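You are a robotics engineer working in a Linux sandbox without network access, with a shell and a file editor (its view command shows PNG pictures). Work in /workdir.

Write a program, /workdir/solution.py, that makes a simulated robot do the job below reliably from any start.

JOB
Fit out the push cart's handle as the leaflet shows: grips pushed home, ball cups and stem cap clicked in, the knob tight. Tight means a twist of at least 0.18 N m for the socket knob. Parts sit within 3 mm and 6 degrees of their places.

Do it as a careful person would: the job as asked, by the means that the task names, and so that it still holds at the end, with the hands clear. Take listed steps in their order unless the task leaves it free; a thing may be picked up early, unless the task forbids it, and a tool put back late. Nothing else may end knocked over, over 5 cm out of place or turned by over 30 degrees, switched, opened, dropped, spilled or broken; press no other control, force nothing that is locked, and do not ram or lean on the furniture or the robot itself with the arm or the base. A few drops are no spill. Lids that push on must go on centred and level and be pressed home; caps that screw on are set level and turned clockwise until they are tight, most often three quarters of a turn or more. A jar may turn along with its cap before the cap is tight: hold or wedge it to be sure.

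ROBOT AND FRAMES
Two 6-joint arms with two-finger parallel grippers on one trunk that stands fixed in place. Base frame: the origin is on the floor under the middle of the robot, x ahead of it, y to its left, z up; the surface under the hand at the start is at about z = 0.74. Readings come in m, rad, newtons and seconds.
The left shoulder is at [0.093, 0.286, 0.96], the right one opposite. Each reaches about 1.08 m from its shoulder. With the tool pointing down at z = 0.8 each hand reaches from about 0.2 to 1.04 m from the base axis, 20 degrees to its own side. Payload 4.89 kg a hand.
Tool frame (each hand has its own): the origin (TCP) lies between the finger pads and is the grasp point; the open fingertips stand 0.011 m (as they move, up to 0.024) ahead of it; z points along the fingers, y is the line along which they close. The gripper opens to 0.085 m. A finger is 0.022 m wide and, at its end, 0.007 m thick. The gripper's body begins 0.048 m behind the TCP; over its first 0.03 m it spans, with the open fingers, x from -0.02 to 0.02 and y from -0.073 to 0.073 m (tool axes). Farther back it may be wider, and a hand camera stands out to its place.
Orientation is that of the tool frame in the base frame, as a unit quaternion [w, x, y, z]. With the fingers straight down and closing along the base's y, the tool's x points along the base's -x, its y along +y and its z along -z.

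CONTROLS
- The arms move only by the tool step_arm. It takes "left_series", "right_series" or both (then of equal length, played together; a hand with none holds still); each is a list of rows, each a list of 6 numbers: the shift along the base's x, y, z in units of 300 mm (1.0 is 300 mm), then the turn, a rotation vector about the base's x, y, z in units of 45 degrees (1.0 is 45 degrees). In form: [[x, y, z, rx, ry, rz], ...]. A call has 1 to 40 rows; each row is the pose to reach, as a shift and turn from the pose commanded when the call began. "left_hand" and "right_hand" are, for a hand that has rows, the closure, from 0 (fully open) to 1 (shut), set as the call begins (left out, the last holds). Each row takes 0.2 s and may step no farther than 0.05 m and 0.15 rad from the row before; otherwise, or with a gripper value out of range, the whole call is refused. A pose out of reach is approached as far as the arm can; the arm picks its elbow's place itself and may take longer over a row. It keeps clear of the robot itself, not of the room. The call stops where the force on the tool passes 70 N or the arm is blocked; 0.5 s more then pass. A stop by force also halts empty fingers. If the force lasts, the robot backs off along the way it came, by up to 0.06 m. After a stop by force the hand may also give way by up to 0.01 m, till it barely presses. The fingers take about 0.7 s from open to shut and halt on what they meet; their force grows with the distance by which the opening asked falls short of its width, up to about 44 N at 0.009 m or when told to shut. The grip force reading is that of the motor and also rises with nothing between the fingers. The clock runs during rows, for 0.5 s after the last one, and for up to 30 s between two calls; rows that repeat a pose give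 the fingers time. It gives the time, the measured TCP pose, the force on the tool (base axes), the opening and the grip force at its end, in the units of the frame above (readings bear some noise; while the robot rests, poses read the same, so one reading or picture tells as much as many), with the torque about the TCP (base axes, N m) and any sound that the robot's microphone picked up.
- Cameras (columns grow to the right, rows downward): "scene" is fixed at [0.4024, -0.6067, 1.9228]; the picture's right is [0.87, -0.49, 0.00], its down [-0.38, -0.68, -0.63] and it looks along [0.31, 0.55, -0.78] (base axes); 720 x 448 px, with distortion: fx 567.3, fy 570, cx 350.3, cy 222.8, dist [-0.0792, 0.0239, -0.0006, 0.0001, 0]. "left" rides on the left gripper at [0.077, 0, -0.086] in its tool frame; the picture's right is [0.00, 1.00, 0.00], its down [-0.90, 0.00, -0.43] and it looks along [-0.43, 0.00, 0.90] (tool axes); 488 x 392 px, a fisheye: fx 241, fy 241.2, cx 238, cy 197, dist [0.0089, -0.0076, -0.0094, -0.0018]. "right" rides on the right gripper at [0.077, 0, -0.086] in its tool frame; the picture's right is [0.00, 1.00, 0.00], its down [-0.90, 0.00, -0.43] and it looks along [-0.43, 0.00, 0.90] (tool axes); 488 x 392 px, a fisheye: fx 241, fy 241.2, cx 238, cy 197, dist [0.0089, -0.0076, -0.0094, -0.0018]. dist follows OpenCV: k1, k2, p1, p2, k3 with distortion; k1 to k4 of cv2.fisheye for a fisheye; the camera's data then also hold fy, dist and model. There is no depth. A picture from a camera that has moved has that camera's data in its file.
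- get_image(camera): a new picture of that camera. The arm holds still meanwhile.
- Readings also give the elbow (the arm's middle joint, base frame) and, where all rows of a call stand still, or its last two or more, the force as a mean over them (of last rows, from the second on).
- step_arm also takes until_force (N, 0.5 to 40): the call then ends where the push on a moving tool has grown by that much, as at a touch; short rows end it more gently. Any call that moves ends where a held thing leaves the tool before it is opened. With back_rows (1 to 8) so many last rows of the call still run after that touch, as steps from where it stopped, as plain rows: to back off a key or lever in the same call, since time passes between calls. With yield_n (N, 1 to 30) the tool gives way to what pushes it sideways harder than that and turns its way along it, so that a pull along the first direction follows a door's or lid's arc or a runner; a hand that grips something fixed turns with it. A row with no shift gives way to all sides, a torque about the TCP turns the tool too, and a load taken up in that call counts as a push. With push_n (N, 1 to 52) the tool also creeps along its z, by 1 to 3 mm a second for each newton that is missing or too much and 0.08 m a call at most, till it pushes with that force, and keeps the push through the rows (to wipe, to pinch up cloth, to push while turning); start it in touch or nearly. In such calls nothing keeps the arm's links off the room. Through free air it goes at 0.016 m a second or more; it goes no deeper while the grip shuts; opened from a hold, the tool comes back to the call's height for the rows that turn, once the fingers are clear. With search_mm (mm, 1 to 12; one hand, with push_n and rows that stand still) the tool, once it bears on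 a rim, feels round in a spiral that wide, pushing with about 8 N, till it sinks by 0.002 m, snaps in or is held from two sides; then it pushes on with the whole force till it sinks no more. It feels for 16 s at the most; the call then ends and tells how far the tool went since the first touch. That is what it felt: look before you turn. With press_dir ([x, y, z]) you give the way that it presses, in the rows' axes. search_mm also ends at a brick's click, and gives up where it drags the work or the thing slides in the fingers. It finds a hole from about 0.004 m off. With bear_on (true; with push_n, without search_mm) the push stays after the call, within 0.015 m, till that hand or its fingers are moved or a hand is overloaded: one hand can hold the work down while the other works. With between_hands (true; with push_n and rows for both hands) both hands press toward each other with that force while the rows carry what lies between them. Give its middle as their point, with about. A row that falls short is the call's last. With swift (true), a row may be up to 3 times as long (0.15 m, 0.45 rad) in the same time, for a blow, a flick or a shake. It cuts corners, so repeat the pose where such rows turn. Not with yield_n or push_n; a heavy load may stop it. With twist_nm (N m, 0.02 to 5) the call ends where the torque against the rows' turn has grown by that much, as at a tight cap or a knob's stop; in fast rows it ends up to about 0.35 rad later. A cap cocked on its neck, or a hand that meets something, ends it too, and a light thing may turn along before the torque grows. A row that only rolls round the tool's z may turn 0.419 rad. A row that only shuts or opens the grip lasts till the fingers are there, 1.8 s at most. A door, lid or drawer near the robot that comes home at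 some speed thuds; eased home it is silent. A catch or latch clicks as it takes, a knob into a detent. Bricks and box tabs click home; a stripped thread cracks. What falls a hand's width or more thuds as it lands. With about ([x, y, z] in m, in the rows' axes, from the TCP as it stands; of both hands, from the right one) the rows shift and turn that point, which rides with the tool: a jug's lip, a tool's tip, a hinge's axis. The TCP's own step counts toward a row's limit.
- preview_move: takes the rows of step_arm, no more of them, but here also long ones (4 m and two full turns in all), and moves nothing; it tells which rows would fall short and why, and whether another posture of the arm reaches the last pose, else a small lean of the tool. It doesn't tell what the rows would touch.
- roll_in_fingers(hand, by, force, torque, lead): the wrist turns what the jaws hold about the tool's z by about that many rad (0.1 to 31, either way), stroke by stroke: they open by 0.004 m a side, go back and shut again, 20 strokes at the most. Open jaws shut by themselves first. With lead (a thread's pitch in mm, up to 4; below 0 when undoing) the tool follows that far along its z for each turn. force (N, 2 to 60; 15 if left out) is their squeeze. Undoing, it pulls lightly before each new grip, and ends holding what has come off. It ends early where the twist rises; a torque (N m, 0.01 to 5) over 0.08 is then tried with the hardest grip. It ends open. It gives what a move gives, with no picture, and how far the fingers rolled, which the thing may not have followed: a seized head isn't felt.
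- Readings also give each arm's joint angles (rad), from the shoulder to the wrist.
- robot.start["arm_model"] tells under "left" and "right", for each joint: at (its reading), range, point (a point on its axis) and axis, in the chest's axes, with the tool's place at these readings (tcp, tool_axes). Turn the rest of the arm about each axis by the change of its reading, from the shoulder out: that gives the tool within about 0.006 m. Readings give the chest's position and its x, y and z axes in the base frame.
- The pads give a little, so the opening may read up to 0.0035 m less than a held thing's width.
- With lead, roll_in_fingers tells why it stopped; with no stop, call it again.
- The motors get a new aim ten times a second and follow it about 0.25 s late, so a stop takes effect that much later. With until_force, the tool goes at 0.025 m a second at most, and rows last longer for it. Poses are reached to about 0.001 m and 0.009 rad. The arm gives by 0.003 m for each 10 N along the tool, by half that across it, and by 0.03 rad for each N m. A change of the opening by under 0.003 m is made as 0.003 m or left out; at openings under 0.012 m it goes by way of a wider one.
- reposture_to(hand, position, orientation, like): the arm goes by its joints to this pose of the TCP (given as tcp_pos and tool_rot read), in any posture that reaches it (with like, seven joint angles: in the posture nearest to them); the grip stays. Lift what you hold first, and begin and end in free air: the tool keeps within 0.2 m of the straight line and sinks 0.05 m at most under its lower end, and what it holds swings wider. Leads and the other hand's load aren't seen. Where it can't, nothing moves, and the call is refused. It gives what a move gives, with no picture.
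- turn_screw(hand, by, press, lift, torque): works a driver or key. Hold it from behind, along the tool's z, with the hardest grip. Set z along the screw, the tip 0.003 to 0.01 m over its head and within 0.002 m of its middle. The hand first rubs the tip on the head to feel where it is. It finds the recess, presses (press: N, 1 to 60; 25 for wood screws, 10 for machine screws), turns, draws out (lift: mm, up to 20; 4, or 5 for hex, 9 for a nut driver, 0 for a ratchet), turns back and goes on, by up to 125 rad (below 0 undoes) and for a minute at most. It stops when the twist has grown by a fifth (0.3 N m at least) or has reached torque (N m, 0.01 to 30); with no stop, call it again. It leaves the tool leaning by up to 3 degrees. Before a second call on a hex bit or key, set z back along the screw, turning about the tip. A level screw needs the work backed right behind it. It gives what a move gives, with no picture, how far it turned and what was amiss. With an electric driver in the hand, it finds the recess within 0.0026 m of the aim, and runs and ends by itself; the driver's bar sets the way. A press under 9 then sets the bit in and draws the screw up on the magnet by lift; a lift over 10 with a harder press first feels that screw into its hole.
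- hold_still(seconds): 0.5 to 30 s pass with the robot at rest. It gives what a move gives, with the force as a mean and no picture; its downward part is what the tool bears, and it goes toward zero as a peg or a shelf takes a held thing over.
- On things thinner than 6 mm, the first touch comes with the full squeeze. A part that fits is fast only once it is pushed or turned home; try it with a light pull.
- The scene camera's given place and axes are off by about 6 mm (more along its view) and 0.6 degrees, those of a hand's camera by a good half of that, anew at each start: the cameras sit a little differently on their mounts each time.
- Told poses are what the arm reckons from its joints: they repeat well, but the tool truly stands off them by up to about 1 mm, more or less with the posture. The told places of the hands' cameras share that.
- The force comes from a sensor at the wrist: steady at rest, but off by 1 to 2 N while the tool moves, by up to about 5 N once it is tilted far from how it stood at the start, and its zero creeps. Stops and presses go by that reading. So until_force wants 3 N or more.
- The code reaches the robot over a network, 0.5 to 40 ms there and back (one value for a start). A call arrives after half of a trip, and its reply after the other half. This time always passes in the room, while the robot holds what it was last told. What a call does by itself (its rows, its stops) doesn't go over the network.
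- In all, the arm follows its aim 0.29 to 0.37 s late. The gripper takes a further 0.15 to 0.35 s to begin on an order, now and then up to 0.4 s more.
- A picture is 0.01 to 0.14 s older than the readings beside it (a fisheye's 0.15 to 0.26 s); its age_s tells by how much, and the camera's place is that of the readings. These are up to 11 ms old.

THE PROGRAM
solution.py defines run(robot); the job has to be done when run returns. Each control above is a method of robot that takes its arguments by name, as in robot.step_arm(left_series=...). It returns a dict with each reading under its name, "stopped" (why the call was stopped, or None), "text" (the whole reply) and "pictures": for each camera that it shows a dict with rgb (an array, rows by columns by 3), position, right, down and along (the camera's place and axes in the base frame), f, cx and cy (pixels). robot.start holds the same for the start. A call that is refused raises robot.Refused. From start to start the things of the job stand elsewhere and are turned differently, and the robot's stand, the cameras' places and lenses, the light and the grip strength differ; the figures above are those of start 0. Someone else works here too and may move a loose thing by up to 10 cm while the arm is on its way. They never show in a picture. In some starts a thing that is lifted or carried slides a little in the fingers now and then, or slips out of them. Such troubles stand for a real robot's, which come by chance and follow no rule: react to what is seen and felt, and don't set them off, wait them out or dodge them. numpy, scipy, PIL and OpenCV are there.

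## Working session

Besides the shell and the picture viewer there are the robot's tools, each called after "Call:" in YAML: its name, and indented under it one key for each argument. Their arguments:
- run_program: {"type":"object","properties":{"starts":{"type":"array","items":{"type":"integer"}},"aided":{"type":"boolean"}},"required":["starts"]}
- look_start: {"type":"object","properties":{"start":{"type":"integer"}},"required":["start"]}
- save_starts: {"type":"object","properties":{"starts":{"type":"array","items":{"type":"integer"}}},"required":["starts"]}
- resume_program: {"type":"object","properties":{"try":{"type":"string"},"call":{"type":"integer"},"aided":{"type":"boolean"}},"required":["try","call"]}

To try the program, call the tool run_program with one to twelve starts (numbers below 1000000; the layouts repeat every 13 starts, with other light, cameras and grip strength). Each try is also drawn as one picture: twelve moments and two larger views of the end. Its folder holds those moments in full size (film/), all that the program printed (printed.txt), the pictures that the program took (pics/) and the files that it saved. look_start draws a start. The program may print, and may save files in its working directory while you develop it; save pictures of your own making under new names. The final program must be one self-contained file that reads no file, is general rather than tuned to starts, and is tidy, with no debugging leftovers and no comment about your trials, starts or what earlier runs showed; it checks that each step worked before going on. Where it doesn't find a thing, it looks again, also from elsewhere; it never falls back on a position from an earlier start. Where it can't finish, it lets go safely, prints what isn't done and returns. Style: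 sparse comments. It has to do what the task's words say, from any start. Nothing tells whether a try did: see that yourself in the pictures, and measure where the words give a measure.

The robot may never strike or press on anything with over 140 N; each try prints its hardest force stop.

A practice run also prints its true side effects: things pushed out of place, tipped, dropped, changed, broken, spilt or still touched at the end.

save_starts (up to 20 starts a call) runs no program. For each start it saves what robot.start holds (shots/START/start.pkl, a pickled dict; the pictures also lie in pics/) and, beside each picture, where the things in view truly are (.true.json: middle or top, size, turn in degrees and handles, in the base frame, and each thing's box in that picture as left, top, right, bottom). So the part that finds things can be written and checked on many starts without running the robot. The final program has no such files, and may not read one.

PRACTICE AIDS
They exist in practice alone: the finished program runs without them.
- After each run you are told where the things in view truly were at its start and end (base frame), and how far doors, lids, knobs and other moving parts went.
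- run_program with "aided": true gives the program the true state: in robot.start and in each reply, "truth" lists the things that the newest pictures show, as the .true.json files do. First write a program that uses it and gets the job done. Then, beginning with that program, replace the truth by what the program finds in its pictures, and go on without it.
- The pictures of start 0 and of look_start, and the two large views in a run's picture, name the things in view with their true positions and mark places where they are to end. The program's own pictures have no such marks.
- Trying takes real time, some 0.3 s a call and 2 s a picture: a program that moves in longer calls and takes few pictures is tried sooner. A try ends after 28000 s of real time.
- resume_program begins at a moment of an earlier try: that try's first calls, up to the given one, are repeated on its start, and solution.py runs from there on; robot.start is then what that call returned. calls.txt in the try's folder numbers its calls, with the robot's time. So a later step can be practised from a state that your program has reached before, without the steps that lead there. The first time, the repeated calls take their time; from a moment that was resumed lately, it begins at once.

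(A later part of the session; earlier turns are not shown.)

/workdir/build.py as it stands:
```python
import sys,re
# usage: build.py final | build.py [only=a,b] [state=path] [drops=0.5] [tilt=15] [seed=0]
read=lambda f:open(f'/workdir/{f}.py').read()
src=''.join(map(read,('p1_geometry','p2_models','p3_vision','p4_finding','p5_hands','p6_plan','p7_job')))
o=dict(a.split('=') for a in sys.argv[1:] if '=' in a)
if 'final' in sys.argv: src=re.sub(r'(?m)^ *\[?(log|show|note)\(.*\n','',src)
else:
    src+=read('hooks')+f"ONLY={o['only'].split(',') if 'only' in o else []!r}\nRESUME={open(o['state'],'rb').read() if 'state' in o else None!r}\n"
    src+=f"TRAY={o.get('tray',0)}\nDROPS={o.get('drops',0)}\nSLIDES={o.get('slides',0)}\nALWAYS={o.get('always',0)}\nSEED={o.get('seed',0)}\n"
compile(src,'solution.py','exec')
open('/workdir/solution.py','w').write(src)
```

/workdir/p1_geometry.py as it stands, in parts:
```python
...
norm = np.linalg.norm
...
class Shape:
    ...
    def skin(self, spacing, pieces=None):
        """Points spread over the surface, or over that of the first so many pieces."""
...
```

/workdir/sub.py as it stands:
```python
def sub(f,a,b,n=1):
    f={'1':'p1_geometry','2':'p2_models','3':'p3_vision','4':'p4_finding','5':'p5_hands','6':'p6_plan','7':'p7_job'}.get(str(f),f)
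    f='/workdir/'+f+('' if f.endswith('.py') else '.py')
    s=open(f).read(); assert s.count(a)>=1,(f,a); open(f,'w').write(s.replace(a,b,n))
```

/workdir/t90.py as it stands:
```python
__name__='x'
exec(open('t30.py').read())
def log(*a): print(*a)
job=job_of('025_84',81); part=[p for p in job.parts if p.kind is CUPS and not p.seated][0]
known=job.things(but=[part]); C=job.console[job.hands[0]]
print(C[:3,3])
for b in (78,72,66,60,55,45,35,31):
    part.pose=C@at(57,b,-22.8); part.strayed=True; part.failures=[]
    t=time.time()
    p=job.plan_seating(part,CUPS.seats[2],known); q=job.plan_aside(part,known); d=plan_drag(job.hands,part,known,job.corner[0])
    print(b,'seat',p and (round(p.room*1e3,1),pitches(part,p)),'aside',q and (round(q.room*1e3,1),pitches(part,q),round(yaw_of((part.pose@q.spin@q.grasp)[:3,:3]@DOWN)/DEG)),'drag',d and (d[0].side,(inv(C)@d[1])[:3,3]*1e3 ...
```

```bash
cd /workdir && python3 - <<'E'
from sub import sub
sub(2,"(86, 110, -16))]","(86, 110, -22))]")
sub(6,"""    stances = ((0, 0), (0, 8), (0, -8), (15, -11), (30, -11), (45, -11))
    for spot, yaw, (pitch, edge) in itertools.product(ridge[::len(ridge) // 40 + 1], range(0, 360, 30), stances):
""","""    ridge = [skin[np.argmax(skin[:, 2] - norm((skin - part.middle)[:, :2], axis=1))]] + ridge[::len(ridge) // 40 + 1]
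    stances = ((0, 0), (0, 8), (0, -8), (15, -11), (30, -11), (45, -11))
    for spot, yaw, (pitch, edge) in itertools.product(ridge, range(0, 360, 30), stances):
""")
E
python3 build.py only=cup tray=2 && sed -i 's/part.pose=C@at(57,b,-22.8)/part.pose=C@at(57,b,-22)/' t90.py && timeout 500 python3 t90.py; grep -n "def fit_anyhow" -A75 p4_finding.py
```

```text
[0.8094 0.0903 0.7891]
78 seat None aside None drag ('left', array([56.2745, 78.2869, 24.6168]), 0, array([ -0., -20.,   0.])) 8.3
72 seat None aside None drag ('left', array([56.2745, 72.2869, 24.6168]), 0, array([ -0., -20.,   0.])) 7.2
66 seat None aside (np.float64(3.5), [-15, -15], 0) drag ('left', array([56.2745, 66.2869, 24.6168]), 0, array([ -0., -20.,   0.])) 9.2
60 seat (np.float64(2.8), [0, 0]) aside (np.float64(3.2), [-15, -15], 0) drag ('left', array([56.2745, 60.2869, 24.6168]), 0, array([ 0., 20.,  0.])) 8.1
55 seat (np.float64(6.0), [0, 0]) aside (np.float64(6.0), [-15, -15], 0) drag ('left', array([56.2745, 55.2869, 24.6168]), 0, array([ 0., 20.,  0.])) 3.9
45 seat None aside (np.float64(2.8), [-15, -15], 0) drag ('left', array([56.2745, 45.2869, 24.6168]), 0, array([ 0., 20.,  0.])) 9.6
35 seat None aside None drag ('left', array([56.2745, 35.2869, 24.6168]), 0, array([ 0., 20.,  0.])) 8.0
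31 seat None aside None drag ('left', array([56.2745, 31.2869, 24.6168]), 0, array([ 0., 20.,  0.])) 8.0
200:def fit_anyhow(views, kind, known, bench, place, guesses=()):
201-    """The pose of a part that stands or lies near a place, or None; and the share of its outline that was found."""
202-    shape, best = kind.shape, (25, None, 0)
203-    rough = spot_standing(views, kind, known, place[:2] - 0.04, place[:2] + 0.04)
204-    standing = [refine(views, kind, pose, known)[0] for pose, _ in rough[:2]]
205-    for index, pose in enumerate(standing * 2 + list(guesses) + tumbled(views, kind, known, bench, place)):
206-        free = dict(z=1, rx=3, ry=3, rz=3) if index >= len(standing) else {}
207-        blockers = known + [(SUNK, frame([*pose[:2, 3], BENCH]))] * bool(kind in PEGS and tilt_of(pose) < 25)
208-        for sweep in ((3,) * min(2 + len(free), 5), (1.5, 1.5), (1.5, 1.5)):
209-            freedom = steps(pose[:3, :3] @ shape.middle, x=1, y=1, **free)
210-            pose, support = fit_pose(views, shape, pose, freedom, sweep, blockers, slack=1.0)
211-        coloured = max(view.filling(shape, pose, blockers)[1] for view in views)
212-        length = sum(len(Outline(view, shape, pose, blockers).pixels) for view in views)
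213-        merit = (support - 0.4) * length * min(coloured + 0.3, 1) * (1 if free else 1.1)
214-        gap = gaps(carry(pose, shape.skin(2 * MM)), known).min()
215-        log("  anyhow", carry(pose, shape.middle), round(tilt_of(pose)), round(support, 2), round(coloured, 2), length, round(merit), round(gap * 1e3))
216-        shadow = shape.colour == "dark" and gap < -5 * MM and tilt_of(pose) > 30 and kind is not GRIPS
217-        if support > 0.55 and coloured > 0.3 and gap < 5 * MM and not shadow and merit > best[0]:
218-            best = (merit, pose, support)
219-    return None if best[1] is None else at_rest(views, kind, best[1], known), best[2]
220-
221-
222-def refit_held(view, kind, held, blockers):
223-    """A part's pose in the tool, which is kept close to held unless it has clearly slid; and how sure that is."""
224-    shape = sleeve(view.opening / (kind.width * MM)) if kind is GRIPS else kind.shape
225-    hold, twist = np.array(kind.hold) * MM, {"rz": 0.3} if kind.period else {}
226-
227-    def fitted(doubt, lean, *sweeps, rx=0.2, **sizes):
228-        pose = pivoted(held, [0, lean * DEG, 0], hold)
229-        for sweep in sweeps:
230-            freedom = steps(pose[:3, :3] @ hold, **sizes, rx=rx, **twist)
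231-            pose, support = fit_pose([view], shape, pose, freedom, sweep, blockers, held=True)
232-        return pose, support - doubt
233-
234-    fits, slid = [fitted(0, 0, (3,), y=0.5, x=0.25, z=0.12, ry=0.1)], dict(x=1, z=1, ry=1.5, y=0.5)
235-    if fits[0][1] < 0.78:
236-        fits.append(fitted(0.15 if kind is GRIPS else 0.12, 0, (15, 2), z=1, y=0.5, x=0.2, ry=0.1))
237-        fits += [fitted(0.17 + abs(lean) / 150, lean, (11, 11), **slid) for lean in range(-10, 11, 5)]
238-    if max(sure for _, sure in fits) < 0.5:
239-        fits += [fitted(0.15 + abs(lean) / 400, lean, (12, 18), (2, 2), rx=1.5, **slid) for lean in range(-30, 31, 5)]
240-    best, sure = max(fits, key=lambda fit: fit[1])
241-    if kind is HOLDERS:
242-        turned, merit = turned_to_hook([view], view.tool @ best, blockers, range(-15, 16))
243-        best = inv(view.tool) @ turned if merit > 0.2 else best
244-    return best, sure
245-
246-
247-def foot_shown(view, kind, pose):
248-    """Where the colour of a peg that hangs over the grey console ends, at the distance of its foot."""
249-    foot, pixels = view.project(pose[:3, 3]), view.project(carry(pose, kind.shape.points))
250-    if pixels[:, 1].max() < foot[1] + 45:
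251-        return pose[:3, 3]
252-    end, rows = pixels[:, 1].min() + {TEES: 3.6, PENCILS: 2.5, BRUSHES: 0.5}[kind], np.arange(-40, 40, 0.5)
253-    layers = (*np.moveaxis(view.tint - view.eye.cast, -1, 0), view.light)
254-    strip = np.dstack(np.meshgrid(foot[0] + np.arange(-5, 6), end + rows))
255-    strip = np.dstack([view.sample(layer, strip) for layer in layers])
256-    *own, light = np.median(strip[np.arange(len(rows)), norm(strip[..., :2], axis=2).argmax(1)][rows > 8], 0)
257-    shown = np.clip(strip[..., :2] @ own / np.dot(own, own), 0, 1) * ramp(strip[..., 2] - light, -0.9, -0.5)
258-    rays = view.rays(foot + [[0, 0], [0, rows[np.argmin(np.cumsum(shown.max(1) - 0.5))]]])
259-    return pose[:3, 3] + (rays[1] - rays[0]) * norm(pose[:3, 3] - view.camera()[:3, 3])
260-
261-
262-def refit_peg(view, kind, held, blockers, felt=False):
263-    """The same for a peg over its hole. One view leaves the depth of its foot open,
264-    so a peg that has slid counts as unseen until its height has been felt."""
265-    sizes = dict(rx=0.8, y=0.4, x=0.25, z=0.12, ry=0.5) if kind is TEES else dict(rx=0.2, y=0.4, x=0.25, z=0.12, ry=0.1)
266-
267-    def fitted(start):
268-        freedom = steps(start[:3, :3] @ kind.hold * MM, **sizes)
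269-        return fit_pose([view], kind.shape, start, freedom, (4, 3), blockers, held=True)
270-
271-    held, support = fitted(held)
272-    pose = view.tool @ held
273-    foot = foot_shown(view, kind, pose)
274-    if norm(foot - pose[:3, 3]) < (0.5 if felt else 2.1) * MM and support > 0.65:
275-        return held, support
```

Call:
run_program:
  starts: [83,86,87,88]
  aided: true

```text
start 83: the program ran to its end; ended at 306 s after 124 calls; force stops 0; side effects: none; picture: runs/027_start83/film.png
truly, at the start (base frame, m): foam grip middle [0.79, 0.268, 0.756], turned -81.0 degrees; foam grip middle [0.663, 0.036, 0.756], turned -119.0 degrees; golf ball middle [0.915, 0.417, 0.77], turned -90.0 degrees; golf ball middle [0.915, 0.359, 0.77], turned -90.0 degrees; golf ball middle [0.915, 0.301, 0.77], turned -90.0 degrees; golf tee middle [0.988, -0.104, 0.772], turned -118.0 degrees; golf tee middle [0.971, -0.136, 0.772], turned -118.0 degrees; golf tee middle [0.954, -0.167, 0.772], turned -118.0 degrees; score pencil middle [0.936, -0.198, 0.789], turned -118.0 degrees; club brush middle [1.007, -0.066, 0.793], turned -118.0 degrees; console lid middle [0.773, 0.442, 0.752], turned -99.0 degrees; drink holder middle [0.677, 0.441, 0.768], turned -104.0 degrees; umbrella socket middle [0.848, -0.191, 0.758], turned -73.0 degrees; umbrella tube middle [0.7, -0.279, 0.795], turned -84.0 degrees; stem cap middle [0.705, 0.303, 0.747], turned -123.0 degrees; ball cup middle [0.87, 0.492, 0.751], turned -61.0 degrees
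truly, at the end (base frame, m): foam grip middle [0.79, 0.268, 0.756], turned -81.0 degrees; foam grip middle [0.663, 0.036, 0.756], turned -119.0 degrees; golf ball middle [0.915, 0.417, 0.77], turned -90.0 degrees; golf ball middle [0.915, 0.359, 0.77], turned -90.0 degrees; golf ball middle [0.915, 0.301, 0.77], turned -90.0 degrees; golf tee middle [0.988, -0.104, 0.772], turned -118.0 degrees; golf tee middle [0.971, -0.136, 0.772], turned -118.0 degrees; golf tee middle [0.954, -0.167, 0.772], turned -118.0 degrees; score pencil middle [0.936, -0.198, 0.789], turned -118.0 degrees; club brush middle [1.007, -0.066, 0.793], turned -118.0 degrees; console lid middle [0.773, 0.442, 0.752], turned -99.0 degrees; drink holder middle [0.677, 0.441, 0.768], turned -104.0 degrees; umbrella socket middle [0.848, -0.191, 0.758], turned -73.0 degrees; umbrella tube middle [0.7, -0.279, 0.795], turned -84.0 degrees; stem cap middle [0.705, 0.303, 0.747], turned -123.0 degrees; ball cup middle [0.809, 0.15, 0.791], turned -90.0 degrees
The handle is fitted out.

start 86: the program ran to its end; ended at 264 s after 115 calls; force stops 0; side effects: none; picture: runs/027_start86/film.png
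truly, at the start (base frame, m): foam grip middle [0.797, 0.275, 0.756], turned -74.0 degrees; foam grip middle [0.681, 0.034, 0.756], turned -69.0 degrees; golf ball middle [0.911, 0.48, 0.77], turned -87.0 degrees; golf ball middle [0.914, 0.422, 0.77], turned -87.0 degrees; golf ball middle [0.918, 0.364, 0.77], turned -87.0 degrees; golf tee middle [0.923, -0.163, 0.772], turned -82.0 degrees; golf tee middle [0.928, -0.198, 0.772], turned -82.0 degrees; score pencil middle [0.937, -0.269, 0.789], turned -82.0 degrees; club brush middle [0.915, -0.12, 0.793], turned -82.0 degrees; console lid middle [0.781, 0.416, 0.752], turned -92.0 degrees; drink holder middle [0.673, 0.413, 0.768], turned -97.0 degrees; umbrella socket middle [0.821, -0.228, 0.758], turned -66.0 degrees; umbrella tube middle [0.695, -0.244, 0.795], turned -75.0 degrees; stem cap middle [0.689, 0.193, 0.747], turned -64.0 degrees; ball cup middle [0.807, 0.507, 0.751], turned -98.0 degrees; ball cup middle [0.848, 0.445, 0.751], turned -95.0 degrees
truly, at the end (base frame, m): foam grip middle [0.797, 0.275, 0.756], turned -74.0 degrees; foam grip middle [0.681, 0.034, 0.756], turned -69.0 degrees; golf ball middle [0.911, 0.48, 0.77], turned -87.0 degrees; golf ball middle [0.914, 0.422, 0.77], turned -87.0 degrees; golf ball middle [0.918, 0.364, 0.77], turned -87.0 degrees; golf tee middle [0.923, -0.163, 0.772], turned -82.0 degrees; golf tee middle [0.928, -0.198, 0.772], turned -82.0 degrees; golf tee middle [0.933, -0.234, 0.772], turned -82.0 degrees; score pencil middle [0.937, -0.269, 0.789], turned -82.0 degrees; club brush middle [0.915, -0.12, 0.793], turned -82.0 degrees; console lid middle [0.781, 0.416, 0.752], turned -92.0 degrees; drink holder middle [0.673, 0.413, 0.768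], turned -97.0 degrees; umbrella socket middle [0.821, -0.228, 0.758], turned -66.0 degrees; umbrella tube middle [0.695, -0.244, 0.795], turned -75.0 degrees; stem cap middle [0.689, 0.193, 0.747], turned -64.0 degrees; ball cup middle [0.809, 0.15, 0.791], turned -126.0 degrees
The handle is fitted out.

start 87: the program ran to its end; ended at 334 s after 145 calls; force stops 0; side effects: none; picture: runs/027_start87/film.png
truly, at the start (base frame, m): foam grip middle [0.688, 0.171, 0.756], turned -97.0 degrees; foam grip middle [0.68, 0.021, 0.756], turned -64.0 degrees; golf ball middle [1.004, 0.427, 0.77], turned -127.0 degrees; golf ball middle [0.969, 0.38, 0.77], turned -127.0 degrees; golf ball middle [0.934, 0.334, 0.77], turned -127.0 degrees; golf tee middle [0.921, -0.202, 0.772], turned -87.0 degrees; golf tee middle [0.922, -0.238, 0.772], turned -87.0 degrees; golf tee middle [0.924, -0.274, 0.772], turned -87.0 degrees; score pencil middle [0.925, -0.309, 0.789], turned -87.0 degrees; club brush middle [0.917, -0.159, 0.793], turned -87.0 degrees; console lid middle [0.777, 0.407, 0.752], turned -100.0 degrees; drink holder middle [0.685, 0.402, 0.768], turned -90.0 degrees; umbrella socket middle [0.772, -0.133, 0.758], turned -73.0 degrees; umbrella tube middle [0.758, -0.295, 0.795], turned -112.0 degrees; stem cap middle [0.686, 0.304, 0.747], turned -60.0 degrees; ball cup middle [0.844, 0.507, 0.751], turned -83.0 degrees
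truly, at the end (base frame, m): foam grip middle [0.688, 0.171, 0.756], turned -97.0 degrees; foam grip middle [0.68, 0.021, 0.756], turned -64.0 degrees; golf ball middle [1.004, 0.427, 0.77], turned -127.0 degrees; golf ball middle [0.969, 0.38, 0.77], turned -127.0 degrees; golf ball middle [0.934, 0.334, 0.77], turned -127.0 degrees; golf tee middle [0.921, -0.202, 0.772], turned -87.0 degrees; golf tee middle [0.922, -0.238, 0.772], turned -87.0 degrees; golf tee middle [0.924, -0.274, 0.772], turned -87.0 degrees; score pencil middle [0.925, -0.309, 0.789], turned -87.0 degrees; club brush middle [0.917, -0.159, 0.793], turned -87.0 degrees; console lid middle [0.777, 0.407, 0.752], turned -100.0 degrees; drink holder middle [0.685, 0.402, 0.768], turned -90.0 degrees; umbrella socket middle [0.772, -0.133, 0.758], turned -73.0 degrees; umbrella tube middle [0.758, -0.295, 0.795], turned -112.0 degrees; stem cap middle [0.686, 0.304, 0.747], turned -60.0 degrees; ball cup middle [0.809, 0.15, 0.791], turned -148.0 degrees
The handle is fitted out.

start 88: the program ran to its end; ended at 256 s after 112 calls; force stops 0; side effects: none; picture: runs/027_start88/film.png
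truly, at the start (base frame, m): foam grip middle [0.694, 0.141, 0.756], turned -95.0 degrees; foam grip middle [0.674, -0.051, 0.756], turned -84.0 degrees; golf ball middle [1.001, 0.413, 0.77], turned -86.0 degrees; golf ball middle [1.006, 0.355, 0.77], turned -86.0 degrees; golf ball middle [1.01, 0.297, 0.77], turned -86.0 degrees; golf tee middle [0.945, -0.194, 0.772], turned -85.0 degrees; golf tee middle [0.948, -0.23, 0.772], turned -85.0 degrees; golf tee middle [0.952, -0.266, 0.772], turned -85.0 degrees; score pencil middle [0.954, -0.301, 0.789], turned -84.0 degrees; club brush middle [0.94, -0.152, 0.793], turned -84.0 degrees; console lid middle [0.729, 0.459, 0.752], turned -121.0 degrees; drink holder middle [0.738, 0.32, 0.768], turned -88.0 degrees; umbrella socket middle [0.846, -0.273, 0.758], turned -63.0 degrees; umbrella tube middle [0.758, -0.144, 0.795], turned -57.0 degrees; stem cap middle [0.655, 0.323, 0.747], turned -86.0 degrees; ball cup middle [0.928, 0.469, 0.751], turned -129.0 degrees
truly, at the end (base frame, m): foam grip middle [0.694, 0.141, 0.756], turned -95.0 degrees; foam grip middle [0.674, -0.051, 0.756], turned -84.0 degrees; golf ball middle [1.001, 0.413, 0.77], turned -86.0 degrees; golf ball middle [1.006, 0.355, 0.77], turned -86.0 degrees; golf ball middle [1.01, 0.297, 0.77], turned -86.0 degrees; golf tee middle [0.945, -0.194, 0.772], turned -85.0 degrees; golf tee middle [0.948, -0.23, 0.772], turned -85.0 degrees; golf tee middle [0.952, -0.266, 0.772], turned -85.0 degrees; score pencil middle [0.954, -0.301, 0.789], turned -84.0 degrees; club brush middle [0.94, -0.152, 0.793], turned -84.0 degrees; console lid middle [0.729, 0.459, 0.752], turned -121.0 degrees; drink holder middle [0.738, 0.32, 0.768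], turned -88.0 degrees; umbrella socket middle [0.846, -0.273, 0.758], turned -63.0 degrees; umbrella tube middle [0.758, -0.144, 0.795], turned -57.0 degrees; stem cap middle [0.655, 0.323, 0.747], turned -86.0 degrees; ball cup middle [0.809, 0.15, 0.791], turned -177.0 degrees
The handle is fitted out.
```

```bash
cd /workdir; for s in 83 86 87 88; do echo "## $s"; grep -E "=====|TROUBLE|GAVE|DROPPED|refound|Traceback" runs/027_start$s/log.txt | cut -c1-150 | sed 's/ball cup/cup/g'; done; mkdir -p old/v027 && cp p?_*.py hooks.py old/v027/; python3 build.py final; wc -l solution.py; awk 'length>120' solution.py; python3 unused.py
```

```text
## 83
   > ===== cup left 12.8 1.24 [0, 0]
   > DROPPED cup [0.868, 0.1701, 0.8163]
   > TROUBLE test drop
   > refound cup [0.8722, 0.1554, 0.784] 29 TRUE ([0.871, 0.155, 0.783], 29)
   > ===== cup left 9.0 1.26 [0, 0]
   > ===== cup left 15.0 1.31 [0, 0]
   > ===== aside cup left 4.6 [0.959, 0.137, 0.74] [-3, -30] 0
   > TROUBLE the cup was not caught
   > ===== aside cup left 1.9 [0.959, 0.137, 0.74] [-3, -30] 0
   > TROUBLE the cup was not caught
   > ===== aside cup left 1.7 [0.659, 0.242, 0.74] [-28, 0] 0
   > ===== cup left 15.0 1.29 [0, 0]
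## 86
   > ===== cup left 8.0 1.25 [0, 0]
   > DROPPED cup [0.8657, 0.162, 0.8163]
   > TROUBLE test drop
   > refound cup [0.8656, 0.1623, 0.778] 2 TRUE ([0.865, 0.162, 0.779], 0)
   > ===== cup left 15.0 1.25 [0, 0]
   > ===== cup left 13.6 1.56 [0, 0]
   > ===== drag cup left [0.8663, 0.1625, 0.8135] 0 [ -0. -20.   0.]
   > refound cup [0.8659, 0.144, 0.778] 1 TRUE ([0.866, 0.143, 0.779], 0)
   > ===== cup left 4.3 2.46 [0, 0]
## 87
   > ===== cup left 11.3 1.36 [0, 0]
   > DROPPED cup [0.8668, 0.1261, 0.8171]
   > TROUBLE test drop
   > refound cup [0.8668, 0.1259, 0.7785] 1 TRUE ([0.867, 0.125, 0.779], 0)
   > ===== cup left 15.0 1.25 [0, 0]
   > ===== cup left 12.2 1.54 [0, 0]
   > ===== aside cup left 1.5 [0.955, 0.107, 0.74] [-15, -15] 0
   > TROUBLE the cup was not caught
   > ===== drag cup left [0.8671, 0.1246, 0.8139] 0 [ 0. 20.  0.]
   > refound cup [0.8652, 0.1204, 0.7786] 1 TRUE ([0.865, 0.12, 0.779], 0)
   > ===== drag cup left [0.8644, 0.1204, 0.814] 0 [ 0. 20.  0.]
   > refound cup [0.865, 0.1398, 0.7784] 1 TRUE ([0.865, 0.139, 0.779], 0)
   > ===== cup left 1.7 3.47 [0, 0]
## 88
   > ===== cup left 15.0 1.26 [0, 0]
   > DROPPED cup [0.8653, 0.1216, 0.8164]
   > TROUBLE test drop
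   > refound cup [0.8661, 0.1219, 0.7789] 1 TRUE ([0.867, 0.121, 0.779], 0)
   > ===== cup left 15.0 1.27 [0, 0]
   > ===== cup left 7.0 1.35 [0, 0]
   > ===== drag cup left [0.8656, 0.1212, 0.8143] 0 [ 0. 20.  0.]
   > refound cup [0.8658, 0.1393, 0.7787] 1 TRUE ([0.866, 0.139, 0.779], 0)
   > ===== cup left 1.7 3.29 [1, 0]
2113 solution.py
unused def run
```

```bash
cd /workdir && cat p1_geometry.py p3_vision.py
```

```text
"""Fits out the push cart's handle console, step by step as its leaflet shows."""
import itertools
from contextlib import suppress
from dataclasses import dataclass, field
from functools import cached_property, lru_cache, partial

import cv2
import numpy as np
from scipy.ndimage import gaussian_filter, gaussian_filter1d, map_coordinates, maximum_filter, minimum_filter
from scipy.optimize import least_squares
from scipy.spatial import ConvexHull
from scipy.spatial.transform import Rotation

MM = 0.001
DEG = np.pi / 180
UP = np.array([0.0, 0.0, 1.0])
inv = np.linalg.inv
norm = np.linalg.norm


# ---------------------------------------------------------------- geometry

def turn(vector):
    return Rotation.from_rotvec(vector).as_matrix()


def frame(at=(0, 0, 0), axes=None, yaw=0.0):
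    pose = np.eye(4)
    pose[:3, :3] = turn(yaw * UP) if axes is None else axes
    pose[:3, 3] = at
    return pose


def carry(pose, points):
    return np.asarray(points) @ pose[:3, :3].T + pose[:3, 3]


def shifted(pose, shift):
    return frame(pose[:3, 3] + shift, pose[:3, :3])


def nudged(pose, step):
    """The pose shifted by step[:3] and turned about its own origin by step[3:]."""
    return frame(pose[:3, 3] + step[:3], turn(step[3:]) @ pose[:3, :3])


def pivoted(pose, vector, point):
    """The pose turned about one of its own points."""
    axes = turn(vector) @ pose[:3, :3]
    return frame(carry(pose, point) - axes @ point, axes)


def between(start, end):
    """The step that nudges start into end."""
    return np.r_[end[:3, 3] - start[:3, 3], Rotation.from_matrix(end[:3, :3] @ start[:3, :3].T).as_rotvec()]


def swing(source, target):
    """The least turn, as a vector, that takes one direction into another."""
    axis = np.cross(source, target)
    return unit(axis) * np.arctan2(norm(axis), source @ target)


def yaw_of(pose):
    return np.arctan2(pose[1, 0], pose[0, 0])


def tilt_of(pose):
    """How many degrees a pose's z leans from the vertical."""
    return np.arccos(np.clip(pose[2, 2], -1, 1)) / DEG


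def wrap(angle, period=2 * np.pi):
    return (angle + period / 2) % period - period / 2


def unit(vector):
    return vector / (norm(vector, axis=-1, keepdims=True) + 1e-12)


def heading(angle):
    return np.array([np.cos(angle), np.sin(angle), 0.0])


def circle(radius, z, x=0, y=0, count=40):
    angle = np.arange(count) * 2 * np.pi / count
    return np.c_[x + radius * np.cos(angle), y + radius * np.sin(angle), np.full(count, z)]


def oblong(x0, x1, y0, y1, z, corner=0):
    if not corner:
        return np.array([[x1, y1, z], [x0, y1, z], [x0, y0, z], [x1, y0, z]], float)
    centres = oblong(x0 + corner, x1 - corner, y0 + corner, y1 - corner, z)
    return np.array([centre + corner * heading((k + j / 4) * np.pi / 2)
                     for k, centre in enumerate(centres) for j in range(5)])


def lathe(*profile, x=0, y=0):
    return np.vstack([circle(radius, z, x, y) for radius, z in profile])


def rod(radius, z0, z1, bevel=0.0, x=0, y=0):
    if not bevel:
        return lathe((radius, z0), (radius, z1), x=x, y=y)
    return lathe((radius - bevel, z0), (radius, z0 + bevel), (radius, z1 - bevel),
                 (radius - bevel, z1), x=x, y=y)


def slab(x0, x1, y0, y1, z0, z1, corner=0, bevel=0.0):
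    layers = [(bevel, z0), (0, z0 + bevel), (0, z1 - bevel), (bevel, z1)] if bevel else [(0, z0), (0, z1)]
    return np.vstack([oblong(x0 + d, x1 - d, y0 + d, y1 - d, z, max(corner - d, 0.1) if corner else 0)
                      for d, z in layers])


def sphere(radius, count=900):
    z = (np.arange(count) + 0.5) / count * 2 - 1
    angle = np.arange(count) * np.pi * (3 - np.sqrt(5))
    return radius * np.c_[np.sqrt(1 - z * z) * np.cos(angle), np.sqrt(1 - z * z) * np.sin(angle), z]


class Shape:
    """Convex pieces and flat closed rims (anticlockwise, seen from outside), given in mm.
    So many of the pieces as are tinted, counted from the first, bear the colour."""

    def __init__(self, pieces, rims=(), colour=None, tinted=1):
        loops = [np.asarray(points, float) * MM for points in list(pieces) + list(rims)]
        ends = np.cumsum([len(points) for points in loops])
        spans = [np.arange(end - len(points), end) for end, points in zip(ends, loops)]
        self.points = np.vstack(loops)
        self.pieces, self.rims = spans[:len(pieces)], spans[len(pieces):]
        self.colour, self.tinted = colour, tinted
        self.planes = [self._faces(points) for points in loops[:len(pieces)]]
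        self.boxes = [(points.min(0), points.max(0)) for points in loops[:len(pieces)]]
        self.middle = (self.points.min(0) + self.points.max(0)) / 2
        self.radius = norm(self.points - self.middle, axis=1).max()

    @staticmethod
    def _faces(points):
        normals = ConvexHull(points).equations[:, :3]
        normals = normals[np.unique(np.round(normals * 3), axis=0, return_index=True)[1]]
        normals = np.vstack([normals, np.eye(3), -np.eye(3)])
        return np.c_[normals, -(points @ normals.T).max(0)]

    def distances(self, pose, points, limit=0.03):
        """About how far each point is from the shape, at most limit; below 0 inside."""
        local = (points - pose[:3, 3]) @ pose[:3, :3]
        found = np.full(len(points), limit)
        close = np.flatnonzero(norm(local - self.middle, axis=1) < self.radius + limit)
        for planes, (low, high) in zip(self.planes, self.boxes):
            near = close[((local[close] > low - limit) & (local[close] < high + limit)).all(1)]
            found[near] = np.minimum(found[near], (local[near] @ planes[:, :3].T + planes[:, 3]).max(1))
        return found

    @lru_cache(maxsize=64)
    def skin(self, spacing, pieces=None):
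        """Points spread over the surface, or over that of the first so many pieces."""
        found = []
        for piece in self.pieces[:pieces]:
            for a, b, c in self.points[piece][ConvexHull(self.points[piece]).simplices]:
                count = int(max(norm(a - b), norm(b - c), norm(c - a)) / spacing * 1.5) + 1
                u, v = np.tril_indices(count + 1)
                found.append(a + np.outer(u, b - a) / count + np.outer(v, c - b) / count)
        found = np.vstack(found)
        outermost = found[np.argsort(-norm(found - self.middle, axis=1))]
        return outermost[np.unique(np.round(outermost / spacing), axis=0, return_index=True)[1]]

    @cached_property
    def core(self):
        """Points well inside the tinted pieces."""
        mix, found = np.linspace(0, 1, 120)[:, None], []
        for piece in self.pieces[:self.tinted]:
            first, second = self.points[np.random.default_rng(0).choice(piece, size=(2, 120))]
            found.append(0.8 * (mix * first + (1 - mix) * second) + 0.2 * self.points[piece].mean(0))
        return np.vstack(found)

    def struck(self, pose, eye, rays, skip=None):
        """How many times its own length each ray goes from the eye till it meets a piece other than skip."""
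        start, rays = (eye - pose[:3, 3]) @ pose[:3, :3], rays @ pose[:3, :3]
        found = np.full(len(rays), np.inf)
        near = np.flatnonzero(norm(np.cross(unit(rays), self.middle - start), axis=1) < self.radius)
        for index, planes in enumerate(self.planes if len(near) else ()):
            slope = rays[near] @ planes[:, :3].T + 1e-12
            cut = -(planes[:, :3] @ start + planes[:, 3]) / slope
            enter, leave = np.where(slope < 0, cut, 0).max(1), np.where(slope > 0, cut, np.inf).min(1)
            met = (enter < leave) & (True if skip is None else skip[near] != index)
            found[near[met]] = np.minimum(found[near[met]], enter[met])
        return found

    def pierced(self, pose, eye, points, reach=1.0, skip=None):
        """Which sight lines from the eye, up to reach times as far as the points, pass through the shape."""
        return self.struck(pose, eye, points - eye, skip) < reach


# ---------------------------------------------------------------- vision

_TILT = np.arcsin(0.4301)
MOUNT = frame([0.0767, 0, -0.0862], np.array([[0, -np.cos(_TILT), -np.sin(_TILT)], [1, 0, 0],
                                              [0, -np.sin(_TILT), np.cos(_TILT)]]))
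WOOD_TINT = np.array([0.17, -0.28])


def ramp(value, low, high):
    return np.clip((value - low) / (high - low), 0, 1)


def contour(world, piece, eye):
    """Those of a convex piece's points that form its outline as seen from the eye."""
    rays = world[piece] - eye
    ahead = unit(rays.mean(0))
    side = unit(np.cross(ahead, [0.6, 0.7, 0.1]))
    flat = rays @ np.c_[side, np.cross(ahead, side)] / np.maximum(rays @ ahead, 1e-3)[:, None]
    return piece[cv2.convexHull(flat.astype(np.float32), returnPoints=False)[:, 0]]


class Eye:
    """What is learnt about a hand's camera: how it sits on its mount, and its colour cast."""

    def __init__(self):
        self.seat = np.zeros(6)
        self.cast = None


class View:
    def __init__(self, picture, eye, opening):
        self.eye, self.opening = eye, opening
        self.rgb = np.asarray(picture["rgb"])
        self.focal = np.array([picture["f"], picture.get("fy", picture["f"])])
        self.centre = np.array([picture["cx"], picture["cy"]])
        self.lens = np.asarray(picture["dist"], float)
        axes = np.array([picture["right"], picture["down"], picture["along"]], float).T
        self.told = frame(picture["position"], Rotation.from_matrix(axes).as_matrix())
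        self.tool = self.told @ inv(MOUNT)
        level = np.log(cv2.GaussianBlur(self.rgb.astype(np.float32), (0, 0), 0.7) + 6)
        self.light = level[..., 1].copy()
        self.tint = level[..., [0, 2]] - level[..., 1:2]
        self.fingers = finger_shape(opening)
        self._colour = self._map = None

    def camera(self, seat=None):
        return self.told @ nudged(np.eye(4), self.eye.seat if seat is None else seat)

    def project(self, points, camera=None):
        camera = self.camera() if camera is None else camera
        local = (np.asarray(points) - camera[:3, 3]) @ camera[:3, :3]
        off = np.hypot(local[..., 0], local[..., 1]) + 1e-12
        angle = np.arctan2(off, local[..., 2])
        square = np.minimum(angle, 1.25) ** 2
        k = self.lens
        bent = angle * (1 + square * (k[0] + square * (k[1] + square * (k[2] + square * k[3]))))
        return local[..., :2] * (bent / off)[..., None] * self.focal + self.centre

    def pixels(self):
        return np.dstack(np.meshgrid(*map(np.arange, self.light.shape[::-1])))

    def rays(self, pixels):
        """The directions in which pixels look, leaving out the slight distortion."""
        off = (pixels - self.centre) / self.focal
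        angle = norm(off, axis=1, keepdims=True)
        return np.c_[unit(off) * np.sin(angle), np.cos(angle)] @ self.camera()[:3, :3].T

    def sample(self, image, pixels, order=1):
        return map_coordinates(image, [pixels[..., 1], pixels[..., 0]], np.float32, order, "nearest")

    def framed(self, pixels, margin=5):
        height, width = self.light.shape
        return ((pixels > margin) & (pixels < np.array([width, height]) - 1 - margin)).all(-1) \
            & (norm((pixels - self.centre) / self.focal, axis=-1) < 1.02)

    def cover(self, things, margin):
        """True where the picture shows one of the things, each a shape with its pose."""
        mask = np.zeros(self.light.shape, np.uint8)
        eye = self.camera()[:3, 3]
        for shape, pose in things:
            world = carry(pose, shape.points)
            for piece in shape.pieces:
                loop = world[contour(world, piece, eye)]
                edges = loop[:, None] + np.arange(6)[:, None] / 6 * (np.roll(loop, -1, 0) - loop)[:, None]
                cv2.fillPoly(mask, [(self.project(edges.reshape(-1, 3)) * 16).round().astype(np.int32)], 1, shift=4)
        return cv2.dilate(mask, np.ones((2 * margin + 1, 2 * margin + 1))) > 0

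    @cached_property
    def open_sight(self):
        """True where the picture shows the room, and not the gripper or nothing."""
        return self.framed(self.pixels(), 1) & ~self.cover([(self.fingers, self.tool)], 3)

    def visible(self, points, blockers):
        pixels = self.project(points)
        seen = self.framed(pixels) & (self.sample(self.open_sight, pixels, 0) > 0)
        for shape, pose in blockers:
            seen &= ~shape.pierced(pose, self.camera()[:3, 3], points)
        return seen

    def filling(self, shape, pose, blockers=()):
        """The share of a thing that should be in sight, and how much of that has its colour."""
        points = carry(pose, shape.core)
        seen = self.visible(points, blockers)
        like = self.sample(self.likeness(shape.colour), self.project(points))
        return seen.mean(), like[seen].sum() / max(seen.sum(), 1)

    def learn_cast(self):
        seen = self.open_sight & (self.light > np.percentile(self.light, 50))
        tint = self.tint[seen]
        tint = tint[(tint[:, 0] - tint[:, 1] > 0.28) & (tint[:, 0] > 0)]
        self.eye.cast = np.median(tint, 0) - WOOD_TINT

    def likeness(self, colour):
        """How much each pixel has a part's colour, from 0 to 1."""
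        if colour != self._colour:
            self._colour, self._map = colour, self._match(colour).astype(np.float32)
        return self._map

    def _match(self, colour):
        red, blue = np.moveaxis(self.tint - self.eye.cast, -1, 0)
        if colour == "red":
            return ramp(red, 0.22, 0.45) * ramp(red + 1.3 * blue, -0.05, 0.15)
        if colour == "green":
            return ramp(-red, 0.0, 0.22) * ramp(-blue, 0.03, 0.2)
        if colour == "blue":
            return ramp(blue - red, 0.1, 0.38)
        if colour == "orange":
            return ramp(red - blue, 0.8, 1.1) * ramp(red + 0.35 * blue, 0.0, 0.12) * ramp(red + 1.1 * blue, 0.0, -0.15)
        if colour == "yellow":
            return ramp(-blue, 0.45, 0.8) * ramp(red + 0.3 * blue, 0.2, 0.08) * ramp(red, -0.1, 0.05)
        neutral = ramp(red - blue, 0.33, 0.15) * ramp(red - blue, -0.4, -0.25) * ramp(abs(red + blue), 0.5, 0.3)
        if colour == "grey":
            return neutral
        wood = ramp(abs(red - blue - 0.45), 0.22, 0.15) * ramp(abs(red + blue + 0.11), 0.25, 0.15) \
            * ramp(self.light, 2.8, 3.3)
        if colour == "wood":
            return wood
        brighter = self.light - np.median(self.light[wood > 0.5]) if (wood > 0.5).any() else 0
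        if colour == "white":
            return ramp(red - blue, 0.40, 0.25) * ramp(abs(red + blue), 0.5, 0.3) * ramp(brighter, -0.1, 0.3)
        return np.maximum(neutral * ramp(brighter, 0.6, 0.35),
                          ramp(brighter, -0.9, -1.5) * ramp(np.hypot(red, blue), 0.6, 0.4))

    def bench_map(self, image, z, cell, low, high):
        """The image as seen from straight above, laid on the level plane z; rows run along x."""
        x, y = np.meshgrid(np.arange(low[0], high[0], cell), np.arange(low[1], high[1], cell), indexing="ij")
        pixels = self.project(np.dstack([x, y, np.full_like(x, z)])).astype(np.float32)
        return cv2.remap(image, pixels[..., 0], pixels[..., 1], cv2.INTER_LINEAR)


class Outline:
    """Points on the edges that a posed shape should show in a view, and the edge strength across each."""

    STEP = 0.25

    def __init__(self, view, shape, pose, blockers=(), spacing=2.5):
        self.view, self.shape = view, shape
        eye = view.camera()[:3, 3]
        world = carry(pose, shape.points)
        loops = [(contour(world, piece, eye), k) for k, piece in enumerate(shape.pieces)]
        for rim in shape.rims:
            spokes = world[rim] - world[rim].mean(0)
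            facing = unit(np.cross(spokes, np.roll(spokes, -1, 0)).sum(0))
            if facing @ unit(eye - world[rim].mean(0)) > 0.15:
                loops.append((rim, -1))
        pixels = view.project(world)
        columns = [self._walk(loop, pixels, spacing, owner) for loop, owner in loops]
        first, second, share, sense, owner = np.hstack([np.zeros((5, 0))] + columns)
        self.first, self.second, self.share = first.astype(int), second.astype(int), share[:, None]
        self.total = len(share)
        points = self.points(world)
        self.pixels = view.project(points)
        along = unit(view.project(points + 1e-3 * (world[self.second] - world[self.first])) - self.pixels)
        self.normals = sense[:, None] * np.c_[along[:, 1], -along[:, 0]]
        self.outer = owner >= 0
        short = 1 - 2 * MM / norm(points - eye, axis=1)
        keep = ~shape.pierced(pose, eye, points, np.where(self.outer, np.inf, short), owner)
        self.total = keep.sum()
        keep &= view.framed(self.pixels)
        for other, place in list(blockers) + [(view.fingers, view.tool)]:
            keep &= ~other.pierced(place, eye, points, short)
        for name in ("first", "second", "share", "pixels", "normals", "outer"):
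            setattr(self, name, getattr(self, name)[keep])

    @staticmethod
    def _walk(loop, pixels, spacing, owner):
        after = np.roll(loop, -1)
        a, b = pixels[loop], pixels[after]
        marks = np.r_[0, np.cumsum(norm(b - a, axis=1) + 1e-9)]
        count = int(np.clip(marks[-1] / spacing, 8, 200))
        place = np.interp((np.arange(count) + 0.5) / count * marks[-1], marks, np.arange(len(marks)))
        edge = place.astype(int)
        sense = np.sign((a[:, 0] * b[:, 1] - a[:, 1] * b[:, 0]).sum())
        return np.array([loop[edge], after[edge], place - edge, np.full(count, sense), np.full(count, owner)])

    def points(self, world):
        return world[self.first] * (1 - self.share) + world[self.second] * self.share

    def offsets(self, world, camera=None):
        return ((self.view.project(self.points(world), camera) - self.pixels) * self.normals).sum(1)

    def scan(self, reach):
        self.span = np.arange(-reach - 3, reach + 3.01, self.STEP)
        line = self.pixels[:, None] + self.span[None, :, None] * self.normals[:, None]
        side = 0.7 * self.normals[:, None, ::-1] * [1, -1]
        profile = np.dstack([sum(self.view.sample(self.view.rgb[..., c], line + k * side) for k in (-1, 0, 1)) / 3
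                             for c in range(3)])
        self.slope = norm(gaussian_filter1d(profile, 2.6, axis=1, order=1), axis=2) / self.STEP
        contrast = self.slope / (gaussian_filter1d(profile.mean(2), 6, axis=1) + 25)
        self.strength = contrast / (contrast + 0.12)
        self.merit = self.strength - 0.7 * gaussian_filter1d(self.strength, 8, axis=1)
        if self.shape.colour:
            like = self.view.sample(self.view.likeness(self.shape.colour), line)
            fall = -gaussian_filter1d(like, 5, axis=1, order=1) / self.STEP
            self.merit = self.merit + self.outer[:, None] * np.clip(fall, -0.1, 0.3)
        return self

    def merit_at(self, offsets):
        column = np.clip(np.round((offsets - self.span[0]) / self.STEP).astype(int), 0, len(self.span) - 1)
        return self.merit[np.arange(len(self.pixels)), column].sum(-1)

    def snap(self, around, window):
        """The nearest clear edge to each point: its offset, and a weight that is 0 where there is none."""
        slope, rows = self.slope, np.arange(len(self.pixels))
        peak = np.zeros(slope.shape, bool)
        peak[:, 1:-1] = (slope[:, 1:-1] >= slope[:, :-2]) & (slope[:, 1:-1] > slope[:, 2:])
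        away = (self.span - around[:, None]) / window
        worth = peak * self.strength * np.exp(-away ** 2) * (abs(away) < 1) * (self.strength > 0.2)
        best = np.clip(worth.argmax(1), 1, slope.shape[1] - 2)
        left, top, right = slope[rows, best - 1], slope[rows, best], slope[rows, best + 1]
        fine = np.clip((left - right) / (2 * (left - 2 * top + right) - 1e-9), -1, 1)
        return self.span[best] + fine * self.STEP, (worth[rows, best] > 0) * self.strength[rows, best]


def fit_pose(views, shape, pose, freedom, sweep=(), blockers=(), held=False, slack=0.0):
    """Fits a pose to the views' edges. freedom lists steps (shift, turn) of one standard deviation each;
    sweep gives, for the first few, how many of them to search to either side. A held thing's pose and
    steps are in the tool's frame. slack is how many pixels the views may be off from one another.
    Returns the pose and the share of the visible outline that was found."""
    freedom = np.array(freedom, float)
    amount, drift = np.zeros(len(freedom)), np.zeros(2 * len(views))

    def placed(view, x):
        moved = nudged(pose, x @ freedom)
        return view.tool @ moved if held else moved

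    def offsets(lines, x):
        return [line.offsets(carry(placed(line.view, x), shape.points)) for line in lines]

    support = 0.0
    for width, window in ((np.array(sweep, float), 2.0), (np.array(sweep, float) / 5, 1.5), (np.zeros(0), 1.2)):
        lines = [Outline(view, shape, placed(view, amount), blockers) for view in views]
        lines = [line for line in lines if len(line.pixels) > 5]
        if sum(len(line.pixels) for line in lines) < 0.2 * sum(line.total for line in lines) or not lines:
            return pose, 0.0
        rates = [np.array(column).T * 10 for column in
                 zip(*[offsets(lines, amount + 0.1 * step) for step in np.eye(len(freedom))])]
        extent = width * [max(np.percentile(abs(rate[:, k]), 90) for rate in rates) for k in range(len(width))]
        for line in lines:
            line.scan(min(np.ceil(norm(extent)), 40) + 2)
        jump = np.zeros(len(freedom))
        if len(width):
            most = int(12000 ** (1 / len(width)) / 2)
            grid = np.array(list(itertools.product(*[np.linspace(-w, w, 2 * int(np.clip(e / 0.7, 1, most)) + 1)
                                                     for w, e in zip(width, extent)])))
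            merits = [sum(line.merit_at(batch @ rate[:, :len(width)].T) for line, rate in zip(lines, rates))
                      for batch in np.array_split(grid, len(grid) // 500 + 1)]
            jump[:len(width)] = grid[np.concatenate(merits).argmax()]
        drifts = [slack * np.kron([view is line.view for view in views], line.normals) for line in lines]
        marks = [line.snap(rate @ jump + off @ drift, window) for line, rate, off in zip(lines, rates, drifts)]
        target, weight = (np.concatenate(column) for column in zip(*marks))
        # The last unknown: blur makes a whole outline look a little too wide or too narrow.
        rate = np.c_[np.vstack(rates), np.vstack(drifts), 0.3 * np.concatenate([line.outer for line in lines])]
        jump = np.r_[jump, drift, 0]
        loose = np.r_[1 / np.maximum(np.array(sweep, float), 1), np.ones(len(jump) - len(sweep))]
        for _ in range(6):
            trust = weight / (1 + ((rate @ jump - target) / 0.6) ** 2)
            jump = np.linalg.solve(rate.T @ (trust[:, None] * rate) + np.diag(loose ** 2),
                                   rate.T @ (trust * target) - loose ** 2 * np.r_[amount, 0 * drift, 0])
        amount, drift = amount + jump[:len(amount)], jump[len(amount):-1]
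        support = np.mean((weight > 0) & (abs(rate @ jump - target) < 0.8))
    return nudged(pose, amount @ freedom), support


def steps(pivot=(0, 0, 0), **sizes):
    """Steps for fit_pose by axis name: x, y, z in mm; rx, ry, rz in degrees about a pivot off the origin."""
    names = ["x", "y", "z", "rx", "ry", "rz"]
    rows = [np.eye(6)[names.index(name)] * size * (DEG if name[0] == "r" else MM) for name, size in sizes.items()]
    return [np.r_[row[:3] + np.cross(pivot, row[3:]), row[3:]] for row in rows]
```

```bash
cd /workdir && cp solution.py old/final_028.py && grep -c -E "log\(|show\(|note\(|pickle|open\(" solution.py; md5sum solution.py
```

```text
1
0a970c2d6fc9150630fd1002c8365eaf  solution.py
```

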